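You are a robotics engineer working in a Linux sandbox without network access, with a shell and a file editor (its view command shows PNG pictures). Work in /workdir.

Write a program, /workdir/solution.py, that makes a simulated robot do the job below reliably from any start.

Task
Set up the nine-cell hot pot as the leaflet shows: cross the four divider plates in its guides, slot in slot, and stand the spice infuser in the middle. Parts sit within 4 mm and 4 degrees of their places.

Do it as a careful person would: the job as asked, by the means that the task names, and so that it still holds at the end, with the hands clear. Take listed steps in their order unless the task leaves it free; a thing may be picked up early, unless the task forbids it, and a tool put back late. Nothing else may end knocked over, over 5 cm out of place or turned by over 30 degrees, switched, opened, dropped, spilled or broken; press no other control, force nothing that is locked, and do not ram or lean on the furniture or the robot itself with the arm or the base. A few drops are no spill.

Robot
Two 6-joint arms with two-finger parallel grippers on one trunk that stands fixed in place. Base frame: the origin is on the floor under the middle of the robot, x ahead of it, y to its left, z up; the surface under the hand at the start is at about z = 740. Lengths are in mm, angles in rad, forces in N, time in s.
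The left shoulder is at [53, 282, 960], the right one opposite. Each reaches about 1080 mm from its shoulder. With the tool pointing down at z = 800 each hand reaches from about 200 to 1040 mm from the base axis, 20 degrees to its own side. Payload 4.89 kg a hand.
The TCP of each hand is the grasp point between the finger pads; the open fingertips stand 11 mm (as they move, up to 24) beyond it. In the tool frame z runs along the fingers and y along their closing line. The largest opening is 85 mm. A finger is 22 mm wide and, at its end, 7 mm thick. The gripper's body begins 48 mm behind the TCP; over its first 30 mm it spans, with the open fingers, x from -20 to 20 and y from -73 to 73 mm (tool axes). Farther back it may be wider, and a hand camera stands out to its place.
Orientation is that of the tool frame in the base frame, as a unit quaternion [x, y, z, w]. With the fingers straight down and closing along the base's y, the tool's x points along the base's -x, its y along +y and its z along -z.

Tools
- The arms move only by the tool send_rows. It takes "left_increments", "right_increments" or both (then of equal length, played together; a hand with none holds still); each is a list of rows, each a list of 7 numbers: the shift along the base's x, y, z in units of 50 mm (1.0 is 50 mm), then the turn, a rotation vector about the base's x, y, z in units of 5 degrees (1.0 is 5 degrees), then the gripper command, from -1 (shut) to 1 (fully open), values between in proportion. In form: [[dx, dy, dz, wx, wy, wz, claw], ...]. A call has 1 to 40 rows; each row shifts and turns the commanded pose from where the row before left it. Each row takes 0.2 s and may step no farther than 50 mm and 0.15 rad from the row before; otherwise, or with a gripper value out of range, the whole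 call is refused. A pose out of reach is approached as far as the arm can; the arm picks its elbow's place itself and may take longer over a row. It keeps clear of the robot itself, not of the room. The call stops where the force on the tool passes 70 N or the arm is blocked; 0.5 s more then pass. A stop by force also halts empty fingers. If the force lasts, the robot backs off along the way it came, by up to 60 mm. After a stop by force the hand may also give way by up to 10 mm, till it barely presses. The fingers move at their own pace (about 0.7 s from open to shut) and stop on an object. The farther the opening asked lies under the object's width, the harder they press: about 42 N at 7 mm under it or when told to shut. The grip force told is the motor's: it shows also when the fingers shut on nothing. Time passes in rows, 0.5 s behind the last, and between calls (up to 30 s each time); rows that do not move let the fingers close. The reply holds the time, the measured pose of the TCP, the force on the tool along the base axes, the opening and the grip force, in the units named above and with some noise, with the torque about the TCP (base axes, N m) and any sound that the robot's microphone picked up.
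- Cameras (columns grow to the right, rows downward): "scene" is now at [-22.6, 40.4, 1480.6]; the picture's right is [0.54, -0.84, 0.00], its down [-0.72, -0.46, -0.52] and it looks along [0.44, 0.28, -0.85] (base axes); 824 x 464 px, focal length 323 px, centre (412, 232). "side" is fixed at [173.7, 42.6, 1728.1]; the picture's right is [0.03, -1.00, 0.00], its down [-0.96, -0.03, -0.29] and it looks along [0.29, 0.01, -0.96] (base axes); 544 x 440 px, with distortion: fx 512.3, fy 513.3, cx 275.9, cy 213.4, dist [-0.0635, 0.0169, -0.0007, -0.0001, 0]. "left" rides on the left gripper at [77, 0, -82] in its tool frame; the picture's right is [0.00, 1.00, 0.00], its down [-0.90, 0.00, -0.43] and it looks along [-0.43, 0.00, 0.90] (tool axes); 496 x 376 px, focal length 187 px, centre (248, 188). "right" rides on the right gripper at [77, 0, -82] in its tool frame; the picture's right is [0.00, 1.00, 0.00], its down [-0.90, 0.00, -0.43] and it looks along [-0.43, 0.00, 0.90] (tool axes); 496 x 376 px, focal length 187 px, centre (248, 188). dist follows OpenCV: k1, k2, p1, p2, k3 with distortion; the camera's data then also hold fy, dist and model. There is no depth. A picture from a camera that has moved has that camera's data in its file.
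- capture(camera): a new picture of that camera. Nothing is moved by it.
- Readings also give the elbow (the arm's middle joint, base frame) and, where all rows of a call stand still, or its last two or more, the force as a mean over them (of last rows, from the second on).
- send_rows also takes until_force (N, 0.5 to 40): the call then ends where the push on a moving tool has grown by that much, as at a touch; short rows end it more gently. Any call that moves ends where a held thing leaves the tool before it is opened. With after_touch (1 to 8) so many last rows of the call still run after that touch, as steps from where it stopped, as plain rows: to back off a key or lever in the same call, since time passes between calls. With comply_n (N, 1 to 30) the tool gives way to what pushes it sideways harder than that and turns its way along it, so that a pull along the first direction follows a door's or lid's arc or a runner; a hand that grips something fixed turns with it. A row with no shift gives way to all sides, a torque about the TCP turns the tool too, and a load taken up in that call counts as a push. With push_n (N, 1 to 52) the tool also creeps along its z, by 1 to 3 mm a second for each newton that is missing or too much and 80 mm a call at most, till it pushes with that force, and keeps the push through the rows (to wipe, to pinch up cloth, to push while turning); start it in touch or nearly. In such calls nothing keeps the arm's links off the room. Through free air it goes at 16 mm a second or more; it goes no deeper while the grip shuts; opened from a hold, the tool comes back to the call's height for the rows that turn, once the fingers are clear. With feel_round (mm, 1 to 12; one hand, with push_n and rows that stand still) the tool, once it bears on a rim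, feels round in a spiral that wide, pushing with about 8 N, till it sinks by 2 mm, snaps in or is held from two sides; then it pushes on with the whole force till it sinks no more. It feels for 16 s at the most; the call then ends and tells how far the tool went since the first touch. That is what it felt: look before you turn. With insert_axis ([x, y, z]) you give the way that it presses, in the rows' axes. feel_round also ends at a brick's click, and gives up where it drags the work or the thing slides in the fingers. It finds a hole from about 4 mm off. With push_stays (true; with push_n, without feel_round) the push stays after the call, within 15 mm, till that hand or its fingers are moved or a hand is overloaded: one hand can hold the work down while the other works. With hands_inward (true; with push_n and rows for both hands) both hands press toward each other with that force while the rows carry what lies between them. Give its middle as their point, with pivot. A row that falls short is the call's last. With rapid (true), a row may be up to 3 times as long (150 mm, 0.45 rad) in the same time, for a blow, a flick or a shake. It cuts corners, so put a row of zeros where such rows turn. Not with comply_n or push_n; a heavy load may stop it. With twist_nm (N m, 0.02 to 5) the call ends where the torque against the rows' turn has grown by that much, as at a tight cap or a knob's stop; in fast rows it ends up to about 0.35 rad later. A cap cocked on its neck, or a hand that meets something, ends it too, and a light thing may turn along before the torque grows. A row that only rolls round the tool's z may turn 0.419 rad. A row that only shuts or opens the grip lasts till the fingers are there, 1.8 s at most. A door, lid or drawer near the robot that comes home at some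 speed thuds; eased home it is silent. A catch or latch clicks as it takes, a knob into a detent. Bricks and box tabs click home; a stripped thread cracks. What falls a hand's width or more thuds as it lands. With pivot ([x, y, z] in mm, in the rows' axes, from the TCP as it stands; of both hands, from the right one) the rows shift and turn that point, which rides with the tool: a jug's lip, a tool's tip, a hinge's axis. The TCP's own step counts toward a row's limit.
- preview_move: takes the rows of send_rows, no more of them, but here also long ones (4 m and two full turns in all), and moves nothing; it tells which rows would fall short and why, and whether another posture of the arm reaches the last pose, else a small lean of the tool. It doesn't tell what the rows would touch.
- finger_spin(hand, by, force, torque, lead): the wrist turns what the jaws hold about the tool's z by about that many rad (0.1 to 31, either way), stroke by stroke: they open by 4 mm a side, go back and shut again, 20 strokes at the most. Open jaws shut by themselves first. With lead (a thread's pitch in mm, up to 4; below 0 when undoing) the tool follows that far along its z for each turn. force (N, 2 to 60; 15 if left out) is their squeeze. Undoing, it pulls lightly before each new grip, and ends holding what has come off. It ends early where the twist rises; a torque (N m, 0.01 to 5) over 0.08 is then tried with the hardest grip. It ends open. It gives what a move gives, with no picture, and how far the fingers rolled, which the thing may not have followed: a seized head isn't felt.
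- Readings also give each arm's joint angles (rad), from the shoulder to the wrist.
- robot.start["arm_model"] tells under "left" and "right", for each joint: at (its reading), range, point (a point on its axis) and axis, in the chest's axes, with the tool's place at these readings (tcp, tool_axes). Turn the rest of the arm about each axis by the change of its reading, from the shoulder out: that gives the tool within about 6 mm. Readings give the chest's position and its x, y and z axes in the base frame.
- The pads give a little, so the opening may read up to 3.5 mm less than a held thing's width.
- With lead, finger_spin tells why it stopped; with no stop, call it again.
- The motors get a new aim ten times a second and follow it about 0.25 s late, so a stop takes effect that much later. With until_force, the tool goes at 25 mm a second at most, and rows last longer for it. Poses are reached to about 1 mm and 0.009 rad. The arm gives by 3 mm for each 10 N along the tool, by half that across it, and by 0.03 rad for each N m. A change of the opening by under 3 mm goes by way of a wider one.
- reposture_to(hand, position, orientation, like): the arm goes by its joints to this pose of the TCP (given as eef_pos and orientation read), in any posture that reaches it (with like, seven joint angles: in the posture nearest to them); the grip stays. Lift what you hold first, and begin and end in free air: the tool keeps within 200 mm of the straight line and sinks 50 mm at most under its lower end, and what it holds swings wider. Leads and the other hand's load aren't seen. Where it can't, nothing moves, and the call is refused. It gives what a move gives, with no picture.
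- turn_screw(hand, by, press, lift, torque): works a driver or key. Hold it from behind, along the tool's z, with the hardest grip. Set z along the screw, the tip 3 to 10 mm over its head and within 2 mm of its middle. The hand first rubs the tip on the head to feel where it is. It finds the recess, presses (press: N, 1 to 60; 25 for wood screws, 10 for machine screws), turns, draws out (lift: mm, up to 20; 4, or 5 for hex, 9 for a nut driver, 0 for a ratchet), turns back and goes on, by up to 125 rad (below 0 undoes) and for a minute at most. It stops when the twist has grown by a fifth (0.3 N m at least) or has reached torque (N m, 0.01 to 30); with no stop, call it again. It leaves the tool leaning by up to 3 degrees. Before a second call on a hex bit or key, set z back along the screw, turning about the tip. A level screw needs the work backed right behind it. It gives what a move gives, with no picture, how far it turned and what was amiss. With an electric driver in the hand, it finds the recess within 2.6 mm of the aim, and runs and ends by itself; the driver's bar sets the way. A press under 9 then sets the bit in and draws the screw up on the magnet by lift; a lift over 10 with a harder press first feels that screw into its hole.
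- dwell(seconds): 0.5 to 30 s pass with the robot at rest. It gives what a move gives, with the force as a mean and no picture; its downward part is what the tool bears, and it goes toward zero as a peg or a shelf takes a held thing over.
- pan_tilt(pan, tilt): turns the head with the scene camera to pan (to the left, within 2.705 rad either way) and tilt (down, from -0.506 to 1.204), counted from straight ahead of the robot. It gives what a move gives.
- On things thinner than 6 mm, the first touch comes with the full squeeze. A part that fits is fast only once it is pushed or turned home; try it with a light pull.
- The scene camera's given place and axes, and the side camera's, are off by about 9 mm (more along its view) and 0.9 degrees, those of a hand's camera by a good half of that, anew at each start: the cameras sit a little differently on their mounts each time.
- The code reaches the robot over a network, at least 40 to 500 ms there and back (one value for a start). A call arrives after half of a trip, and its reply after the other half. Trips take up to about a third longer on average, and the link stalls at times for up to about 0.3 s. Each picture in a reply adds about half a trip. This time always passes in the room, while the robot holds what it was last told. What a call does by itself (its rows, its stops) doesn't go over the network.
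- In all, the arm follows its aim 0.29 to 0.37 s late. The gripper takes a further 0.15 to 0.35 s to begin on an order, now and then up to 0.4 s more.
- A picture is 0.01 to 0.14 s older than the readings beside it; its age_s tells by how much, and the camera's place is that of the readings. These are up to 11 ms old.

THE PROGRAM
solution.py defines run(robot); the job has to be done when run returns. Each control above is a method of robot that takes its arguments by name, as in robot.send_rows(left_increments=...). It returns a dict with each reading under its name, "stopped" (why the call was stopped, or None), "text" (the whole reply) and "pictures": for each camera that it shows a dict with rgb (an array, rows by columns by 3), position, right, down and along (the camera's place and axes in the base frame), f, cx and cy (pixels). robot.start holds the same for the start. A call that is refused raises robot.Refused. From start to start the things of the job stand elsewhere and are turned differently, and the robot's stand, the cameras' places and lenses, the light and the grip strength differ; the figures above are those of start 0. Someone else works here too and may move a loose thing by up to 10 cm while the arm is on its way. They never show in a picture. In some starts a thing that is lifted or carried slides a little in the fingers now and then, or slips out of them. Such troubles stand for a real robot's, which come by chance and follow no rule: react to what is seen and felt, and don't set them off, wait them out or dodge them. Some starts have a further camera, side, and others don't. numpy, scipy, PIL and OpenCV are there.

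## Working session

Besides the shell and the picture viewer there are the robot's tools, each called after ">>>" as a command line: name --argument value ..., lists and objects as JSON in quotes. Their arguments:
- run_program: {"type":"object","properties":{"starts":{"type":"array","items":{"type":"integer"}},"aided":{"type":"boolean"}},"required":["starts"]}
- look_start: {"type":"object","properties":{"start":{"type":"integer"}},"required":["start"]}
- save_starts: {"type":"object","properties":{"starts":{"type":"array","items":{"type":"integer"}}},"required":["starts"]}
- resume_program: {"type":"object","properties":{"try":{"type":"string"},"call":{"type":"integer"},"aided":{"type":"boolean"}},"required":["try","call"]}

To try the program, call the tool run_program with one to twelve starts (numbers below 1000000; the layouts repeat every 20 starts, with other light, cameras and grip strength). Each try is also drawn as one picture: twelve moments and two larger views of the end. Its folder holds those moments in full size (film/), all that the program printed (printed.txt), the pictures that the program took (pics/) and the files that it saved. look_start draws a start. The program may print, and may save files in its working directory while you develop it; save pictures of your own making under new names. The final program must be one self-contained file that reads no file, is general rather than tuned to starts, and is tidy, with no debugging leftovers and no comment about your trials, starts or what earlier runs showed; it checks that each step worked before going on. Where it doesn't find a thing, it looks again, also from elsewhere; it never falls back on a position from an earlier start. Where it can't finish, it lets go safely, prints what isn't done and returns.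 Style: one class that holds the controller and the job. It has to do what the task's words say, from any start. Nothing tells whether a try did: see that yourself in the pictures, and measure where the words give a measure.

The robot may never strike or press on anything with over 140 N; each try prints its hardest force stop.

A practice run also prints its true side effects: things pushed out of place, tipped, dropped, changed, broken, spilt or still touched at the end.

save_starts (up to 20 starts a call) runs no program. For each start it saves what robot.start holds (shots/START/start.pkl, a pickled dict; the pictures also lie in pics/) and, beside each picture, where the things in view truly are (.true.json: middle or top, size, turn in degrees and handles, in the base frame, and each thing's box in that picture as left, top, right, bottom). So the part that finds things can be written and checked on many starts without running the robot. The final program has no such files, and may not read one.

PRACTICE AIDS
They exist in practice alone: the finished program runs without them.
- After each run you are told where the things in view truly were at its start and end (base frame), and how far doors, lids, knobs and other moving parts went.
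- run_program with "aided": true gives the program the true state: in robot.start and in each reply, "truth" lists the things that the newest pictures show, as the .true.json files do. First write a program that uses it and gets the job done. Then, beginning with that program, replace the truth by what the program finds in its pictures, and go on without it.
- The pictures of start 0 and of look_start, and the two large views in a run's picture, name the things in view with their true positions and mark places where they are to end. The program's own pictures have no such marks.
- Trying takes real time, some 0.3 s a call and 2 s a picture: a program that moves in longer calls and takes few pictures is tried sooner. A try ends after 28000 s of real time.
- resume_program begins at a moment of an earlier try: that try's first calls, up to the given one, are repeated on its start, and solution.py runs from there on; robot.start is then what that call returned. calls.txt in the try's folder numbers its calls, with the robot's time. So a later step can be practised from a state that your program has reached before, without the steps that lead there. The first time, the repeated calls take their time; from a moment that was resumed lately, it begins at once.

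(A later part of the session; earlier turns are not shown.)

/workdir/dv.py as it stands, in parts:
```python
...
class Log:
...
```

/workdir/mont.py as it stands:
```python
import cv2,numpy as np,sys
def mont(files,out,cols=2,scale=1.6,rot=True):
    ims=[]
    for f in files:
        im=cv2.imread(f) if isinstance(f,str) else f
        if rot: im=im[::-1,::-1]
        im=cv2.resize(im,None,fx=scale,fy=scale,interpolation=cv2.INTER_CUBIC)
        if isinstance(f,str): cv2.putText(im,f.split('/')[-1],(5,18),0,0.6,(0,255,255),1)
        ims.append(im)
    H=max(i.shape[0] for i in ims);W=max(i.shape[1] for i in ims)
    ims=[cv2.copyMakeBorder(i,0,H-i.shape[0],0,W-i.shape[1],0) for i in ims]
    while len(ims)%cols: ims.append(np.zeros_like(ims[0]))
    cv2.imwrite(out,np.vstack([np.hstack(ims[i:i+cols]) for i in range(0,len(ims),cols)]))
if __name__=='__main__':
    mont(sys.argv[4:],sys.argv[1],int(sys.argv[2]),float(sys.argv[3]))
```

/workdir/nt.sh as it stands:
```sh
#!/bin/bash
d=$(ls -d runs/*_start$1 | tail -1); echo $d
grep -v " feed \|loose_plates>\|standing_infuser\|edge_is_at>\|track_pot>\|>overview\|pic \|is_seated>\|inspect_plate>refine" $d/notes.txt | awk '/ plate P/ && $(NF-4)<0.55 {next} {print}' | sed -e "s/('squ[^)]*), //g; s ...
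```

View /workdir/tmp/a.png

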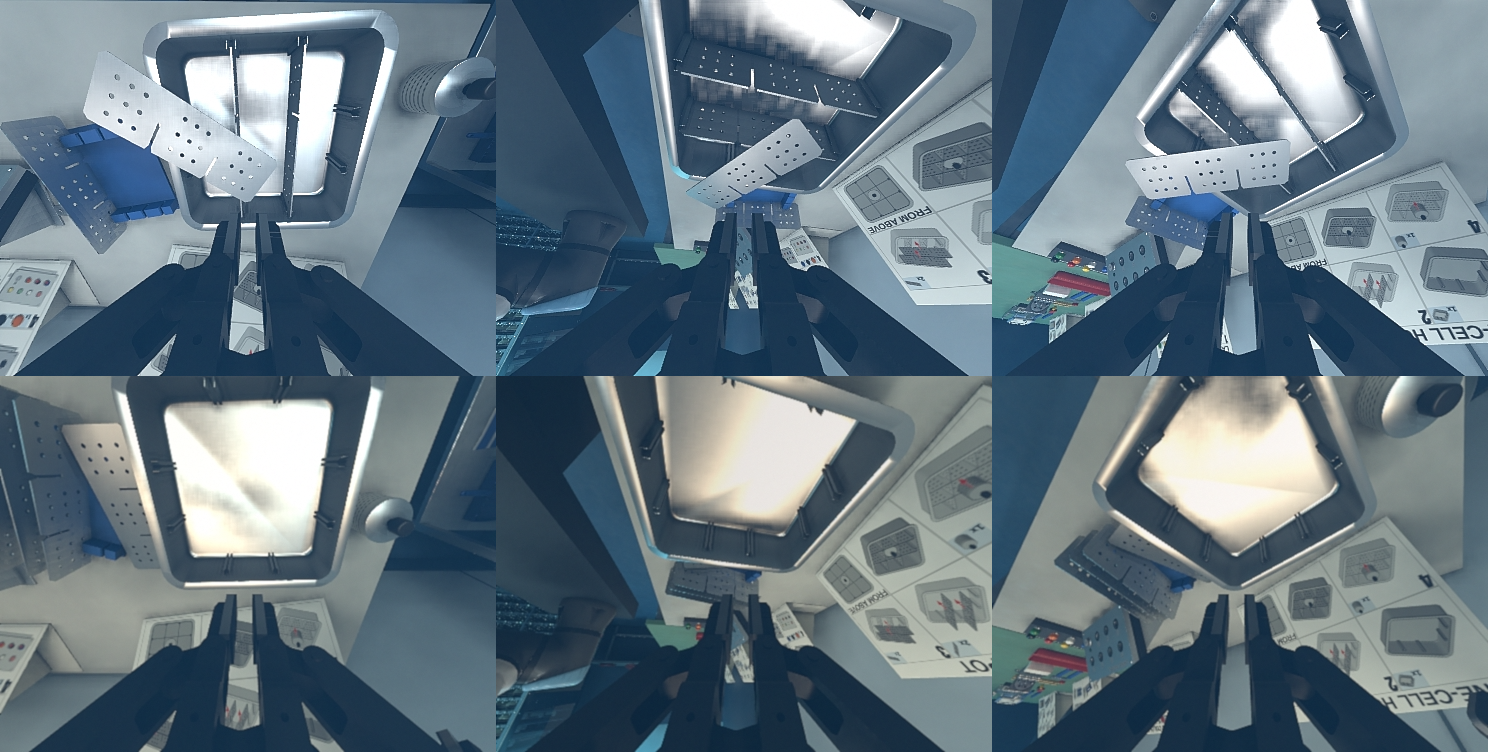

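```bash
cd /workdir && grep -a "^3[12]0 .*TRUTH" runs/034_start5/notes.txt | sed "s/('squ[^)]*), //" | cut -c1-330; python - <<'E'
from dv import *
L=Log('034_start5')
for i,c in list(enumerate(L.calls))[297:321]:
    r=c['reply']
    if 'left_eef_pos' in r: print(i+1,c['stack'][-2],r['left_eef_pos'],r['left_finger_gap'],r['left_wrist_torque'],r['left_ft_force'],'|',r['right_eef_pos'],r['right_finger_gap'])
E
./nt.sh 5 900 120 | awk '$1>=335 && $1<370' | grep -v " plate P"
```

```text
310 842.8 TRUTH [('pla', [495.0, -202.0, 758.0], -78.0, 0), ('div', [419.0, 104.0, 784.0], 2.0, 0), ('div', [421.0, 24.0, 784.0], 2.0, 0), ('div', [497.0, -97.0, 862.0], 96.0, 46), ('div', [506.0, -254.0, 792.0], 11.0, 178), ('spi', [346.0, 297.0, 792.0], 72.0, 0)]
320 861.7 TRUTH [('pla', [492.0, -204.0, 758.0], -76.0, 0), ('div', [419.0, 104.0, 784.0], 2.0, 0), ('div', [421.0, 24.0, 784.0], 2.0, 0), ('div', [490.0, -103.0, 811.0], 90.0, 91), ('div', [505.0, -257.0, 792.0], 14.0, 180), ('spi', [346.0, 297.0, 792.0], 72.0, 0)]
298 take [438.3, 11.5, 916.3] 85.0 [-0.02, -0.02, 0.0] [0.2, 0.0, 0.8] | [519.9, -350.2, 1100.6] 10.0
299 take [438.5, 6.7, 835.4] 85.0 [0.03, 0.04, 0.03] [0.0, 0.4, 0.9] | [520.0, -350.2, 1100.6] 10.0
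300 settle [437.8, 6.7, 837.4] 85.0 [-0.02, 0.02, 0.03] [-0.4, -0.3, -0.2] | [519.9, -350.2, 1100.6] 10.0
301 take [437.6, 6.8, 837.8] 80.0 [0.04, 0.05, -0.04] [-0.8, 0.6, 1.6] | [519.9, -350.2, 1100.6] 10.0
302 take [437.6, 6.8, 837.9] 80.0 [0.06, 0.14, -0.02] [-1.3, 0.4, 2.6] | [519.9, -350.2, 1100.6] 10.0
303 rise [437.5, 6.3, 905.3] 80.0 [0.14, -0.1, -0.02] [-0.7, -0.2, -3.2] | [520.0, -350.2, 1100.6] 10.0
304 take_lying [478.2, -50.1, 912.2] 80.0 [0.16, 0.04, -0.02] [0.3, 0.1, -2.7] | [520.0, -350.2, 1100.5] 10.0
305 take_lying [478.2, -50.1, 912.3] 80.0 [0.14, 0.04, 0.03] [0.1, -0.7, -3.3] | [500.1, -172.5, 1010.9] 21.8
306 take [478.2, -49.9, 912.3] 80.0 [0.11, 0.03, -0.03] [-0.1, -0.6, -3.0] | [466.8, -126.0, 955.5] 21.8
307 take [478.2, -50.1, 912.3] 80.0 [0.16, 0.03, -0.01] [0.2, 0.1, -2.6] | [452.7, -103.7, 924.8] 21.8
308 settle [478.3, -50.1, 912.2] 80.0 [0.12, 0.07, -0.02] [-0.7, -0.4, -2.5] | [451.6, -103.1, 925.7] 21.8
309 take [478.2, -50.1, 912.3] 80.0 [0.09, 0.05, 0.02] [-0.8, -0.4, -2.6] | [451.6, -103.2, 925.7] 0.0
310 take [478.2, -50.1, 912.3] 80.0 [0.13, 0.03, -0.03] [-0.5, -0.2, -2.6] | [451.6, -103.2, 925.7] 0.0
311 attempt [478.2, -50.1, 912.3] 80.0 [0.1, 0.07, 0.01] [-0.6, -0.2, -2.8] | [451.6, -103.2, 925.7] 0.0
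312 let_go [478.2, -50.1, 912.3] 80.0 [0.12, 0.03, 0.0] [-0.3, -0.1, -3.2] | [451.7, -103.2, 925.7] 22.2
313 let_go [478.2, -50.1, 912.3] 80.0 [0.18, 0.07, 0.04] [0.1, -1.0, -3.0] | [451.7, -103.2, 925.7] 22.2
314 withdraw [478.2, -50.1, 912.3] 80.0 [0.09, 0.05, -0.04] [0.4, 0.3, -2.2] | [469.1, -129.7, 957.4] 22.2
315 rise [478.2, -50.1, 912.3] 80.0 [0.12, 0.06, 0.01] [-0.3, -1.0, -2.1] | [469.4, -129.7, 960.7] 22.2
316 rise [478.2, -50.1, 912.3] 80.0 [0.13, 0.06, 0.02] [0.1, 0.5, -2.6] | [469.6, -128.8, 1060.2] 22.2
317 park [478.2, -50.1, 912.3] 80.0 [0.13, 0.08, -0.04] [-0.7, 0.2, -2.3] | [519.8, -349.7, 1099.5] 9.9
318 attempt [478.2, -50.1, 912.3] 80.0 [0.16, 0.06, 0.0] [0.5, -0.4, -2.4] | [519.9, -349.6, 1099.6] 9.9
319 rise [479.0, -51.0, 956.3] 80.0 [0.15, 0.08, -0.01] [0.3, 0.7, -3.0] | [519.9, -349.6, 1099.5] 9.9
320 put_back [457.4, -20.1, 958.1] 68.2 [-0.01, 0.04, -0.02] [0.2, -0.6, -0.2] | [519.9, -349.5, 1099.6] 9.9
321 let_go [457.3, -19.8, 958.2] 85.2 [0.03, -0.02, 0.0] [0.3, -0.1, -0.4] | [519.8, -349.6, 1099.6] 9.9
335 903.8 take_lying>reaches False
336 903.8 take_lying>reaches False
337 903.8 take_lying>reaches True
340 912.1 take_lying>refine (P[ 490. -145.5 798. -87.9 24.2 90.2] 0.75)
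342 918.3 take>touches False
345 922.2 take_lying>take P[ -52. -0. 4. -180. 0. -90.]
350 940.4 take>touches False
353 944.4 take_lying>take P[ -0. 0. 28. 180. 0. 180.]
356 951.0 pick_plate>take_lying P[ -0. 0. 28. 180. 0. 180.]
358 956.1 set_plate>pick_plate P[ -0. 0. 28. 180. 0. 180.]
361 967.8 set_plate>track_pot True
362 967.8 inspect_plate>search (P[378.2 60.5 895.6 91.8 -0.3 -0.3] [0.66 0.65 0.65 0.65])
362 967.8 set_plate>inspect_plate P[ 0.1 0. 29.6 180. -0.4 180. ]
```

```bash
cd /workdir && ls && ls runs | tail -5 && wc -l src/* && cat build.py
```

```text
aided_v1.py
build.py
dev.py
dv.py
ev.py
geo.py
last.py
lib_explore.py
mkres.py
mont.py
nt.sh
pics
runs
shots
solution.py
src
start0
t1.py
t10.py
t11.py
t12.py
t13.py
t14.py
t15.py
t16.py
t17.py
t18.py
t19.py
t2.py
t20.py
t21.py
t22.py
t23.py
t24.py
t25.py
t26.py
t27.py
t28.py
t29.py
t3.py
t30.py
t31.py
t32.py
t33.py
t34.py
t35.py
t36.py
t37.py
t38.py
t39.py
t4.py
t40.py
t41.py
t42.py
t43.py
t5.py
t6.py
t7.py
t8.py
t9.py
tmp
tr.py
031_start6
032_start6
033_start6
034_start5
035_start4
  1019 src/core.py
   736 src/core_v1.txt
   948 src/core_v2.txt
   969 src/core_v3.txt
   972 src/core_v4.txt
    58 src/debug.py
    38 src/drops.py
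    54 src/faults.py
    31 src/faults2.py
    28 src/faults3.py
     1 src/opt.py
     1 src/opt2.py
    22 src/reach.py
    16 src/res.py
   264 src/vis.py
  5157 total
import sys
core=open('src/core.py').read()
if len(sys.argv)>1 and sys.argv[1]=='final': 
    core=core.replace('    def note(self, *values):\n        pass\n\n','')
    open('solution.py','w').write(''.join(l for l in core.splitlines(True) if 'self.note(' not in l))
else:
    extra=''.join(open(f'src/{n}.py').read() for n in sys.argv[1:])
    import re
    skip='__init__ pose gap wrench send move settle grip rise park watch look project support climb edge_hits place_of check_hold holds rows is_clear withdraw attempt let_go put_back straight_edges find_plates loose_plates plate_guesses note middle work scene_view'.split()
    names=[n for n in re.findall(r'\n    def (\w+)\(self',core) if n not in skip]
    open('solution.py','w').write(core+'\nTRACED=%r\n'%names+open('src/debug.py').read()+extra)
```

```bash
cd /workdir && cat src/core.py
```

```text
"""Set up the nine-cell hot pot: four crossed divider plates, then the spice infuser in the middle.

Poses are 4 x 4 matrices in the base frame, in mm; angles are in degrees. Things are found by
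laying edge models of them over the pictures. One hand works while the other one's camera watches.
"""
from itertools import combinations, product
from types import SimpleNamespace

import cv2
import numpy as np
from scipy.spatial.transform import Rotation

TABLE = 740.0
RIM, FLOOR, FLANGE = 90.4, 4.0, 135.0
PLATE_X, PLATE_Z = 118.5, 40.0
INFUSER_R, INFUSER_Z, KNOB_Z = 33.0, 52.0, 41.0
FINGERTIP = 24.0
DOWN = np.diag([-1.0, 1.0, -1.0, 1.0])
PINCH = np.array([[-1.0, 0, 0, 0], [0, 1, 0, 0], [0, 0, -1, PLATE_Z - 12], [0, 0, 0, 1]])
OTHER = {"left": "right", "right": "left"}
PLATES = ["plate 1", "plate 2", "plate 3", "plate 4"]

# Finger openings: on the way in, asked for while holding, and the range that shows the part is there.
PLATE_GRIP = SimpleNamespace(open=22, shut=0, least=1, most=4)
WIDE_PLATE_GRIP = SimpleNamespace(open=85, shut=68, least=74, most=82)
LIGHT_KNOB_GRIP = SimpleNamespace(open=38, shut=17.2, least=19.5, most=25)
FIRM_KNOB_GRIP = SimpleNamespace(open=38, shut=13, least=18, most=25)
BODY_GRIP = SimpleNamespace(open=85, shut=55, least=60, most=69)


def frame(position=(0, 0, 0), yaw=0.0, pitch=0.0, roll=0.0):
    pose = np.eye(4)
    pose[:3, :3] = Rotation.from_euler("ZYX", [yaw, pitch, roll], degrees=True).as_matrix()
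    pose[:3, 3] = position
    return pose


def tool(position, yaw=0.0, lean=0.0):
    """A hand pose with the fingers down, or leaning towards yaw; the camera is on the side away from yaw."""
    return frame(position, yaw, -lean) @ DOWN


def sight(target, yaw, lean, distance):
    """The hand pose whose camera has the target in the middle of its free view."""
    return tool(target, yaw, lean) @ frame((.09 * distance - 77, 0, 82 - distance))


def raised(pose, height):
    return frame((0, 0, height)) @ pose


def nudge(steps):
    """Poses from rows of shift and rotation vector."""
    steps = np.asarray(steps, float)
    poses = np.tile(np.eye(4), steps.shape[:-1] + (1, 1))
    turns = Rotation.from_rotvec(steps[..., 3:].reshape(-1, 3), degrees=True).as_matrix()
    poses[..., :3, :3] = turns.reshape(steps.shape[:-1] + (3, 3))
    poses[..., :3, 3] = steps[..., :3]
    return poses


def offset(origin, pose):
    """Shift and rotation vector of a pose in the axes of another."""
    local = np.linalg.inv(origin) @ pose
    return np.r_[local[:3, 3], Rotation.from_matrix(local[:3, :3]).as_rotvec(degrees=True)]


def yaw_of(pose):
    """The turn about the vertical, counted within the range that the wrists have."""
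    return 25 + wrap(np.degrees(np.arctan2(-pose[0, 1], pose[1, 1])) - 25, 360)


def tilt_of(pose):
    return np.degrees(np.arccos(min(abs(pose[2, 2]), 1)))


def coplanar(plate, other):
    """A plate's pattern repeats, so it also matches itself shifted along its own plane."""
    return abs(offset(other, plate)[1]) < 10 and abs(plate[:3, 1] @ other[:3, 1]) > .97


def wrap(angle, period):
    return (angle + period / 2) % period - period / 2


def path(start, goal, pace, turn=7.5, ease=False):
    """Steps of shift and rotation vector along the straight way, each within pace and turn."""
    spin = yaw_of(goal) - yaw_of(start)
    tilt = Rotation.from_matrix(frame(yaw=-spin)[:3, :3] @ goal[:3, :3] @ start[:3, :3].T).as_rotvec()
    shift = goal[:3, 3] - start[:3, 3]
    count = int(max(np.linalg.norm(shift) / pace, (abs(spin) + np.degrees(np.linalg.norm(tilt))) / turn))
    share = np.linspace(0, 1, count + 2)
    if ease and count > 1:
        share = np.cumsum(np.r_[0, .3, .7, np.ones(count), .7, .3]) / (count + 2)
    turns = Rotation.from_euler("z", share[:, None] * spin, degrees=True) * Rotation.from_rotvec(np.outer(share, tilt))
    return np.c_[np.outer(np.diff(share), shift), (turns[1:] * turns[:-1].inv()).as_rotvec(degrees=True)]


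def hand_shape(opening):
    """Points that fill the space of gripper, wrist and camera, in the tool frame."""
    finger, tip = opening / 2, FINGERTIP - 12 * (opening / 85) ** 2
    z = np.arange(tip, -250, -6)[:, None]
    half_x = np.interp(-z, (40, 48, 80, 110), (11, 22, 40, 50))
    half_y = np.interp(-z, (-tip, 0, 25, 48, 80, 110), (finger + 8, finger + 10, finger + 28, 70, 73, 50))
    x, y = np.mgrid[-1:1:7j, -1:1:9j].reshape(2, -1)
    camera = np.mgrid[40:101:10, -24:25:12, -110:-59:10].reshape(3, -1)
    return np.hstack([np.reshape(np.broadcast_arrays(x * half_x, y * half_y, z), (3, -1)), camera]).T


def line(start, end, count):
    """Edge points are rows of position and tangent."""
    start, end = np.array(start, float), np.array(end, float)
    points = start + np.outer((np.arange(count) + .5) / count, end - start)
    return np.hstack([points, np.tile((end - start) / np.linalg.norm(end - start), (count, 1))])


def arc(centre, radius, count, sweep=360.0):
    angle = np.radians((np.arange(count) + .5) / count * sweep)
    cos, sin, zero = np.cos(angle), np.sin(angle), np.zeros(count)
    return np.hstack([centre + radius * np.c_[cos, sin, zero], np.sign(sweep) * np.c_[-sin, cos, zero]])


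def moved(edges, pose):
    return np.hstack([edges[:, :3] @ pose[:3, :3].T + pose[:3, 3], edges[:, 3:] @ pose[:3, :3].T])


def pot_model(count):
    """A model maps camera positions in its own axes to edge points and their weights. The pot's is its flange."""
    parts = []
    for half, radius, z in ((121.56, 21.75, RIM - .1), (FLANGE, 35.05, RIM + .5)):
        flat = half - radius
        side = np.vstack([line((half, -flat, z), (half, flat, z), count), arc((flat, flat, z), radius, count // 4, 90)])
        parts += [moved(side, frame(yaw=90 * k)) for k in range(4)]
    edges = np.vstack(parts)
    outward = np.cross(edges[:, 3:], [0, 0, 1])

    def model(eye):
        slant = np.abs(eye @ outward.T - (edges[:, :3] * outward).sum(1)) / np.maximum(eye[:, 2:] - RIM, 1)
        return edges, np.clip(3.5 - 3.5 * slant, .15, 1)
    return model


def plate_model(slots, count, holes):
    """A 2 mm plate in the x-z plane with its slots opening towards z (slots = 1) or away from it (-1).

    Its holes are "rings" of edge points or "spots", which are points without a tangent."""
    x, z = PLATE_X, PLATE_Z
    corners = [(x, 6 - z), (x, z - 6), (x - 6, z), (45, z), (41.6, z - 6), (41.6, 0), (38.4, 0), (38.4, z - 6), (35, z)]
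    corners += [(-a, b) for a, b in corners[::-1]] + [(6 - x, -z), (x - 6, -z)]
    parts = []
    for start, end in zip(corners, corners[1:] + corners[:1]):
        run, rise = np.abs(np.subtract(end, start))
        points = round(np.hypot(run * .6, rise) * count / (2 * z))
        parts += [line((*start, 0), (*end, 0), points)] if points else []
    outline = sum(map(len, parts))
    for along in (0, 16, -16, 64, -64, 80, -80, 96, -96):
        for up in np.array([-21, 0, 21]) - .8 * slots:
            parts.append(arc((along, up, 0), 2.3, 6, -360) if holes == "rings" else [[along, up, 0, 0, 0, 0]])
    edges = moved(np.vstack(parts), frame(roll=90)).astype(np.float32)
    outward = np.cross(edges[:, 3:], [0, -1, 0]).astype(np.float32) * [1, 1, slots]
    edges *= [1, 1, slots] * 2
    rims = (np.arange(len(edges)) < outline) & (np.abs(np.abs(edges[:, 0]) - 40) > 2)
    faces = 1 - 2 * (np.arange(len(edges)) % 2)
    strength = np.where(np.arange(len(edges)) < outline, 1, .3)

    def model(eye):
        hidden = eye @ outward.T < (edges[:, :3] * outward).sum(1)
        face = np.minimum(1, 1.8 * np.abs(eye[:, 1:2]) / np.linalg.norm(eye, axis=1, keepdims=True))
        shown = np.repeat(edges[None], len(eye), 0)
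        shown[..., 1] = np.where(hidden, 1, faces) * np.sign(eye[:, 1:2]) * edges[:, 3:].any(1)
        return shown, strength * np.where(rims & ~hidden, 1, face)
    return model


def lines_model(lines, count, face_on=False):
    """Straight edges; with face_on they count only in views that show the x-z plane well."""
    edges = np.vstack([line(start, end, count) for start, end in lines])

    def model(eye):
        face = np.abs(eye[:, 1:2]) / np.linalg.norm(eye, axis=1, keepdims=True)
        return edges, np.ones(len(edges)) * (np.clip(4 * face - .8, 0, 1) if face_on else 1)
    return model


def infuser_model(count):
    """Rings (radius, z, the end from which all of it shows) and the outlines of body and knob, about z."""
    rings = ((32.1, 18.4, 1, count), (10.7, 50, 1, count // 2), (10.5, 31.8, 0, count // 2), (32.2, -47, -1, count))
    circles = np.vstack([arc((0, 0, z), radius, points) for radius, z, _, points in rings]).astype(np.float32)
    ends = np.concatenate([np.full(points, end) for _, _, end, points in rings])
    walls = [(32.5, z) for z in np.linspace(-42, 10, count // 4)] + [(10.8, z) for z in np.linspace(36, 47, count // 8)]
    radius, height = np.array(walls * 2).T
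    side = np.repeat([-1, 1], len(walls))

    def model(eye):
        reach = np.hypot(eye[:, :1], eye[:, 1:2]) + 1e-6
        angle = np.arctan2(eye[:, 1:2], eye[:, :1]) + side * np.arccos(np.minimum(radius / reach, 1))
        outline = np.zeros((len(eye), len(side), 6), np.float32)
        outline[..., 0], outline[..., 1] = radius * np.cos(angle), radius * np.sin(angle)
        outline[..., 2], outline[..., 5] = height, 1
        sideways = np.minimum(1, 1.5 * np.maximum(reach - radius, 0) / (np.abs(eye[:, 2:]) + 1))
        facing = eye[:, :2] @ circles[:, :2].T > (circles[:, :2] ** 2).sum(1)
        whole = (eye[:, 2:] - circles[:, 2]) * ends > 0
        edges = np.concatenate([np.broadcast_to(circles, (len(eye),) + circles.shape), outline], 1)
        return edges, np.hstack([np.where(whole, 1, .5 * facing), sideways])
    return model


def ball_model(radius, count):
    """An outline that is round from every side."""
    ring = arc((0, 0, 0), radius, count).reshape(-1, 3)

    def model(eye):
        across = np.cross(eye, (1, 0, 0))
        axes = np.stack([across, np.cross(eye, across), eye], 1)
        return (ring @ (axes / np.linalg.norm(axes, axis=2, keepdims=True))).reshape(len(eye), -1, 6), np.ones(count)
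    return model


def grid(low, high, step, turns=(np.eye(4),)):
    """Poses at every grid point between two corners, each with every one of the turns."""
    places = np.stack(np.meshgrid(*[np.arange(a, b + .01, step) for a, b in zip(low, high)]), -1).reshape(-1, 3)
    poses = np.repeat(np.array(turns, np.float32), len(places), 0)
    poses[:, :3, 3] += np.tile(places, (len(turns), 1))
    return poses


def peaks(poses, scores, count, apart):
    """The best poses that differ from each other."""
    order = np.argsort(-scores)[:20000]
    kept = []
    while len(order) and len(kept) < count:
        kept.append(order[0])
        gaps = np.abs((poses[order, :3] - poses[order[0], :3]) * [100, 30, 30, 1]).max((1, 2))
        order = order[gaps > apart]
    return poses[kept].astype(float)


POT, ROUGH_POT = pot_model(16), pot_model(4)
PLATE = {slots: plate_model(slots, 12, "spots") for slots in (1, -1)}
FINE_PLATE = {slots: plate_model(slots, 16, "rings") for slots in (1, -1)}
ROUGH_PLATE = plate_model(1, 4, "spots")
SLOTS = {slots: lines_model([((x, 0, 3 * slots), (x, 0, 37 * slots)) for x in (-41.6, -38.4, 38.4, 41.6)], 8, True)
         for slots in (1, -1)}
TOP_EDGE = lines_model([((x - 30, y, PLATE_Z), (x + 30, y, PLATE_Z)) for x in (-78, 0, 78) for y in (-1, 1)], 6)
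STRAIGHT_EDGE = lines_model([((-50, 0, 0), (50, 0, 0))], 12)
INFUSER, ROUGH_INFUSER, KNOB = infuser_model(32), infuser_model(16), ball_model(11.5, 12)


class HotPot:
    """The controller and the job. A step that fails its check raises RuntimeError."""

    def __init__(self, robot):
        self.robot = robot
        self.state = dict(robot.start)
        self.opening = {hand: self.gap(hand) for hand in OTHER}
        self.mount = {camera: np.zeros(6) for camera in ("left", "right", "scene")}
        self.random = np.random.default_rng(0)
        self.pot = self.rack = self.stand = self.lost = self.trouble = None
        self.surveyed = False
        self.held = {}
        self.fed, self.pressed = set(), set()
        self.missing = PLATES + ["the infuser"]

    # ---------------------------------------------------------------- arms

    def pose(self, hand):
        pose = frame(self.state[hand + "_eef_pos"])
        pose[:3, :3] = Rotation.from_quat(self.state[hand + "_orientation"]).as_matrix()
        return pose

    def gap(self, hand):
        return self.state[hand + "_finger_gap"]

    def wrench(self, hand):
        return np.r_[self.state[hand + "_ft_force"], self.state[hand + "_wrist_torque"]]

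    def rows(self, hand, steps):
        claw = float(np.clip(self.opening[hand] / 42.5 - 1, -1, 1))
        return {hand + "_increments": [(step / ([50] * 3 + [5] * 3)).tolist() + [claw] for step in steps]}

    def send(self, hand, steps, **options):
        for first in range(0, len(steps), 40):
            self.state.update(self.robot.send_rows(**self.rows(hand, steps[first:first + 40]), **options))
            if self.state["stopped"]:
                return False
        return True

    def move(self, hand, goal, pace=45.0, rest=2):
        """Go straight to the goal at no more than pace mm a row."""
        if not self.send(hand, np.vstack([path(self.pose(hand), goal, pace, ease=True), np.zeros((rest, 6))])):
            raise RuntimeError(f"the {hand} arm stopped: {self.state['stopped']}")

    def touches(self, hand, goal, pace, force):
        """Feel the way to the goal. True if a touch of that force ended the move."""
        return not self.send(hand, path(self.pose(hand), goal, pace), until_force=force)

    def settle(self, hand, goal, within=.7):
        for _ in range(4):
            miss = np.abs(offset(goal, self.pose(hand)))
            if miss[:3].max() < within and miss[3:].max() < .4:
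                return
            self.move(hand, goal, rest=1)
        if miss.max() > 3:
            raise RuntimeError(f"the {hand} hand did not arrive")

    def reaches(self, hand, *goals):
        poses = (self.pose(hand),) + goals
        steps = np.vstack([path(start, goal, 200, 45) for start, goal in zip(poses, goals)])
        return "every row is in reach" in self.robot.preview_move(**self.rows(hand, steps))["text"]

    def is_clear(self, pose, opening):
        """Whether a hand at this pose keeps off the table, the pot's wall and the plates in it."""
        local = np.linalg.inv(self.pot) @ pose
        x, y, z = (hand_shape(opening) @ local[:3, :3].T + local[:3, 3]).T
        out = np.maximum(np.abs(x), np.abs(y))
        taken = (z < 3) | ((out > 118) & (out < np.where(z > RIM - 16, FLANGE + 5, 128)) & (z < RIM + 4))
        for name, across in zip(PLATES, (y - 40, y + 40, x + 40, x - 40)):
            if name not in self.missing:
                taken |= (np.abs(across) < 4) & (out < FLANGE) & (z < FLOOR + 2 * PLATE_Z + 1)
        return not taken.any()

    def grip(self, hand, opening):
        self.opening[hand] = opening
< truncated lines 324-738 >
...)
        self.move("left", meeting @ np.linalg.inv(hold), 15)
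        self.check_hold("left")
        self.move("right", meeting @ PINCH @ frame((0, 0, -120)))
        hold = self.take("right", meeting, meeting @ PINCH, PLATE_GRIP, 0)
        self.held["right"].source = self.rack @ PINCH
        self.grip("left", self.held.pop("left").grip.open)
        self.move("left", self.pose("left") @ frame((0, 0, -160)), 20)
        return hold

    def pick_plate(self, slots):
        """Get a loose plate into the right hand and lift it clear. Returns its pose in the hand."""
        for plate, views in self.find_plates(slots):
            hold = (self.take_lying if tilt_of(plate) > 55 else self.take_standing)(plate, views, slots)
            if hold is not None:
                self.move("right", self.pose("right") @ frame((0, 0, -35)), 8, rest=0)
                hand = self.pose("right")
                height = self.pot[2, 3] + RIM + 68 + hold[2, 3]
                self.move("right", tool((*hand[:2, 3], height), yaw_of(hand)), 18, rest=0)
                return hold
        raise RuntimeError("no plate that can be taken was found")

    def inspect_plate(self, view, hold, slots):
        """See how the plate sits in the fingers now."""
        hand = self.pose("right")
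        poses = hand @ hold @ grid((-20, 0, -24), (20, 0, 16), 2, [frame(pitch=pitch) for pitch in range(-10, 11)])
        found, scores = self.search([view], PLATE[slots], poses, (1, 0, 1, 0, .5, 0))
        if scores[0] < .37:
            raise RuntimeError("the plate does not sit in the fingers as it should")
        plate = self.refine([view], FINE_PLATE[slots], found[0], (3, 0, 3, 0, 2, 0), (2, 1.5, 1.2))[0]
        return np.linalg.inv(hand) @ plate

    def feed(self, hand, hold, place):
        """Lower the held plate into its guides in small steps, giving way to what it touches. True at the floor."""
        release = np.linalg.inv(hold)
        self.move(hand, raised(place, 90) @ release, 12)
        self.settle(hand, raised(place, 90) @ release, .5)
        self.send(hand, np.zeros((4, 6)))
        tare = self.wrench(hand)
        shift, push = np.zeros(6), 0.0
        for _ in range(90):
            height = offset(place, self.pose(hand) @ hold)[2]
            entering = height > 76
            step = 1.3 if entering else 2.0 if height < 6 else 3.0
            if entering and push > 1.8:
                step = -.7
            self.move(hand, place @ nudge(shift + (0, 0, height - step, 0, 0, 0)) @ release, rest=0)
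            self.check_hold(hand)
            force, torque = (self.wrench(hand) - tare).reshape(2, 3) @ place[:3, :3]
            push = force[2]
            self.note("feed %.1f" % height, shift[[0, 1, 5]], force.round(1), torque)
            if entering and abs(torque[1]) > .09:
                shift[0] += .6 * np.sign(torque[1])
            shift[:2] += np.clip(.15 * (force[:2] - np.clip(force[:2], -1.2, 1.2)), -.6, .6)
            shift[5] += np.clip(1.0 * (torque[2] - np.clip(torque[2], -.08, .08)), -.2, .2)
            if push > 9 or np.abs(shift).max() > 7:
                return height < 20
        return False

    def note(self, *values):
        pass

    def set_plate(self, index):
        slots = 1 if index < 2 else -1
        self.watch("left")
        hold = self.pick_plate(slots)
        for _ in range(6):
            self.watch("left")
            self.move("right", raised(self.place_of(index), 114) @ np.linalg.inv(hold), 25)
            self.check_hold("right")
            if not self.track_pot([self.look("right")]):
                continue
            hold = self.inspect_plate(self.look("left"), hold, slots)
            self.fed.add(index)
            if self.feed("right", hold, self.place_of(index)):
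                break
            self.move("right", raised(self.place_of(index), 100) @ np.linalg.inv(hold), 6)
        else:
            raise RuntimeError("the plate did not go into its guides")
        self.move("right", raised(self.pose("right"), 1.5), rest=0)
        self.let_go("right")

    # ---------------------------------------------------------------- the infuser

    def middle(self):
        return frame(self.pot[:3, 3] + (0, 0, FLOOR + INFUSER_Z))

    def standing_infuser(self, views, centre, reach, step=4):
        """Score and pose of the likeliest upright infuser within reach of a place, on the table or in the pot."""
        centre = np.r_[centre[:2], self.pot[2, 3] + INFUSER_Z + 2]
        poses = grid(centre - (reach, reach, 0), centre + (reach, reach, 0), step)
        found, scores = self.search(views, INFUSER, poses, (2, 2, 0, 0, 0, 0), rough=ROUGH_INFUSER)
        infuser = found[0]
        in_pot = np.abs(offset(self.pot, infuser)[:2]).max() < FLANGE
        infuser[2, 3] = self.pot[2, 3] + INFUSER_Z + FLOOR * in_pot
        return scores[0], self.refine(views, INFUSER, infuser, (3, 3, 0, 0, 0, 0))[0]

    def fallen_infuser(self, views, centre):
        """The same for an infuser that rests in any way. Its black knob shows best, so that is sought first."""
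        centre = np.r_[centre[:2], self.pot[2, 3]]
        places = grid(centre + (-220, -170, 28), centre + (220, 170, 190), 5)
        knobs = self.search(views, KNOB, places, (2, 2, 2, 0, 0, 0), keep=16)[0][:8]
        tilts = [(0, 0, 0, a, b, 0) for a in range(-96, 97, 8) for b in range(-96, 97, 8) if np.hypot(a, b) < 101]
        poses = (knobs[:, None] @ nudge(tilts) @ frame((0, 0, -KNOB_Z))).reshape(-1, 4, 4)
        found = self.search(views, INFUSER, poses, (1.5, 1.5, 1.5, 4, 4, 0), keep=20)[0]
        found, scores = self.climb(views, INFUSER, found[:10], (1, 1, 1, 2, 2, 0), (1, 0, 0))
        return scores[0], self.refine(views, INFUSER, found[0], (3, 3, 3, 4, 4, 0))[0]

    def find_infuser(self):
        """Look with the head, then with the left hand: where the head saw it, and else all round the pot."""
        self.park("left")
        self.park("right")
        score, guess = self.standing_infuser([self.scene_view()], self.pot[:3, 3] + (0, 100, 0), 300)
        if score > .5:
            self.move("left", sight(guess[:3, 3], 0, 0, 260))
            score, infuser = self.standing_infuser([self.look("left")], guess[:3, 3], 130, 3)
            if score > .65:
                return infuser
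        found = []
        for aside in (220, 0, -200):
            spot = np.maximum(self.pot[:3, 3] + (0, aside, 50), (420, -np.inf, 0))
            views = []
            for yaw, lean in ((-90, 20), (0, 0), (90, 20)):
                self.move("left", sight(spot, yaw, lean, 300))
                views.append(self.look("left"))
            score, infuser = self.standing_infuser(views, spot, 280)
            found.append((score, infuser) if score > .6 else self.fallen_infuser(views, spot))
            if found[-1][0] > .6:
                break
        score, infuser = max(found, key=lambda candidate: candidate[0])
        if score < .52:
            raise RuntimeError("the infuser was not found")
        return infuser

    def plan_grasp(self, infuser):
        """The most upright way to take the infuser that is clear and within reach: spin about it, grasp, grip."""
        knob_grip = FIRM_KNOB_GRIP if tilt_of(infuser) > 20 else LIGHT_KNOB_GRIP
        ways = [(knob_grip, KNOB_Z, lean) for lean in (0, -20, 20, -45, 45, -70, -90)]
        ways += [(BODY_GRIP, 2, lean) for lean in (-90, -70)]
        options = []
        for grip, height, lean in ways:
            grasp = tool((0, 0, height), 0, lean) @ frame((0, 0, -9))
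            for spin in range(-180, 180, 15):
                pose = infuser @ frame(yaw=spin) @ grasp
                cost = tilt_of(pose) + abs(yaw_of(pose)) / 20 + 40 * (grip is FIRM_KNOB_GRIP)
                if pose[2, 2] < -.5 and self.is_clear(pose, grip.open):
                    options.append((cost, frame(yaw=spin), grasp, grip))
        for _, spin, grasp, grip in sorted(options, key=lambda option: option[0])[:50]:
            start = infuser @ spin @ grasp @ frame((0, 0, -47))
            if self.reaches("left", raised(start, 980 - start[2, 3]), start, infuser @ spin @ grasp):
                return spin, grasp, grip
        raise RuntimeError("the infuser cannot be reached")

    def pick_infuser(self, infuser):
        """Take the infuser after a last look from close by. Returns its pose in the hand."""
        spin, grasp, grip = self.plan_grasp(infuser)
        self.opening["left"] = grip.open
        start = infuser @ spin @ grasp @ frame((0, 0, -47))
        self.move("left", raised(start, 980 - start[2, 3]), rest=0)
        self.move("left", start, 25)
        near = [self.look("left")]
        found, scores = self.search(near, INFUSER, infuser @ grid((-6, -6, 0), (6, 6, 0), 2), (1, 1, 0, 0, 0, 0))
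        if scores[0] < .36:
            raise RuntimeError("the infuser is no longer where it was seen")
        infuser = self.refine(near, INFUSER, found[0], (3, 3, 0, 0, 0, 0))[0]
        return self.take("left", infuser @ spin, infuser @ spin @ grasp, grip, 4)

    def lift_infuser(self, hold):
        """Lift it above the rim, first drawing it away from the pot where the flange overhangs it."""
        infuser = self.pose("left") @ hold
        local = offset(self.pot, infuser)[:2]
        side = np.abs(local).argmax()
        room = FLANGE + INFUSER_R + 30 - abs(local[side])
        if abs(local[side]) > FLANGE:
            away = frame(self.pot[:3, side] * np.sign(local[side]) * max(room, 0))
            if room > 0:
                self.move("left", raised(away @ self.pose("left"), 5), 8)
            if self.stand is None or tilt_of(infuser) < 5:
                self.stand = frame((*(away @ infuser)[:2, 3], self.pot[2, 3] + INFUSER_Z))
        height = self.pot[2, 3] + RIM + (106 if tilt_of(infuser) > 5 else 76)
        self.move("left", raised(self.pose("left"), height - infuser[2, 3]), 18, rest=0)

    def inspect_infuser(self, views, hold, swing):
        """See how the infuser sits in the fingers now: it may have slid, and turned about its knob by up to swing."""
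        hand, knob = self.pose("left"), frame((0, 0, KNOB_Z))
        turns = [frame(pitch=pitch) for pitch in range(-swing, swing + 1, 2)]
        poses = hand @ hold @ knob @ grid((-9, 0, -15), (9, 0, 6), 3, turns) @ np.linalg.inv(knob)
        held = self.search(views, INFUSER, poses, (1.5, 0, 1.5, 0, 1, 0))[0][0]
        return np.linalg.inv(hand) @ self.refine(views, INFUSER, held, (3, 0, 3, 0, 2, 0))[0]

    def stand_infuser(self, hold):
        """Turn the infuser upright, the hand coming from the free side, and stand it where it stood before."""
        stand = self.pot @ frame((0, 210, INFUSER_Z)) if self.stand is None else self.stand
        goal = frame(stand[:3, 3], 55 if hold[0, 2] > 0 else -125) @ np.linalg.inv(hold)
        self.move("left", tool((max(stand[0, 3], 420), stand[1, 3], 1010), yaw_of(goal)), 25)
        self.move("left", raised(goal, 130), 25)
        self.check_hold("left")
        self.move("left", raised(goal, 25), 15)
        if not self.touches("left", raised(goal, -15), 2, 4):
            raise RuntimeError("the infuser did not come to stand")
        self.let_go("left")
        self.move("left", tool((max(stand[0, 3], 420), stand[1, 3], 1010), yaw_of(goal)))

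    def enter_cell(self, hold):
        """Carry the infuser over the middle cell, see how it sits in the fingers, and lower it in."""
        for _ in range(3):
            self.move("left", raised(self.middle(), 108) @ np.linalg.inv(hold), 25)
            self.check_hold("left")
            self.watch("right")
            views = [self.look("left"), self.look("right")]
            if self.track_pot(views[:1]):
                break
        hold = self.inspect_infuser(views, hold, 16)
        self.move("left", raised(self.middle(), 88) @ np.linalg.inv(hold), 12)
        self.settle("left", raised(self.middle(), 88) @ np.linalg.inv(hold))
        self.touches("left", raised(self.middle(), 16) @ np.linalg.inv(hold), 5, 4)
        if offset(self.middle(), self.pose("left") @ hold)[2] > 25:
            raise RuntimeError("the infuser did not enter the middle cell")
        return hold

    def set_infuser(self, in_cell):
        """Stand the infuser in the middle; from within that cell it is only lifted a little."""
        hold = self.pick_infuser(self.find_infuser() if in_cell is None else in_cell)
        if in_cell is None:
            self.lift_infuser(hold)
            if self.held["left"].grip is FIRM_KNOB_GRIP:
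                hold = self.inspect_infuser([self.look("left")], hold, 90)
            if tilt_of(hold) > 30:
                return self.stand_infuser(hold)
            hold = self.enter_cell(hold)
        else:
            self.move("left", raised(self.pose("left"), 6), 4)
        height = offset(self.middle(), self.pose("left") @ hold)[2]
        self.settle("left", raised(self.middle(), height) @ np.linalg.inv(hold), .5)
        self.touches("left", raised(self.middle(), -8) @ np.linalg.inv(hold), 1.5, 3)
        self.check_hold("left")
        self.let_go("left")

    # ---------------------------------------------------------------- the job

    def next_step(self):
        """See what is still missing and do the first of it."""
        if not self.surveyed:
            self.survey()
        plates_done = self.missing[0] not in PLATES
        views = self.overview("left" if plates_done else "right")
        score, infuser = self.standing_infuser(views, self.pot[:3, 3], 12, 2)
        centred = score > .46 and np.linalg.norm(offset(self.middle(), infuser)[:2]) < 2.2
        if centred or not plates_done:
            doubtful = PLATES if self.lost is None else self.missing
            plates = [name for index, name in enumerate(PLATES) if name in doubtful and not self.is_seated(views, index)]
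            self.missing = plates + ["the infuser"] * (not centred)
        if self.missing == ["the infuser"]:
            self.set_infuser(infuser if score > .46 else None)
        elif self.missing:
            self.set_plate(PLATES.index(self.missing[0]))

    def attempt(self, step, *arguments):
        try:
            step(*arguments)
        except (RuntimeError, self.robot.Refused) as setback:
            self.note("SETBACK", setback)
            self.trouble = setback
            return False
        return True

    def work(self):
        setbacks = 0
        for _ in range(20):
            if not self.attempt(self.next_step):
                setbacks += 1
                for hand, step in product(("right", "left"), (self.put_back, self.let_go, self.park)):
                    self.attempt(step, hand)
            if not self.missing or setbacks > 6:
                break
        for hand in OTHER:
            self.attempt(self.park, hand)
        print(f"Not done: {', '.join(self.missing)} ({self.trouble})" if self.missing else "The hot pot is set up.")


def run(robot):
    HotPot(robot).work()
```

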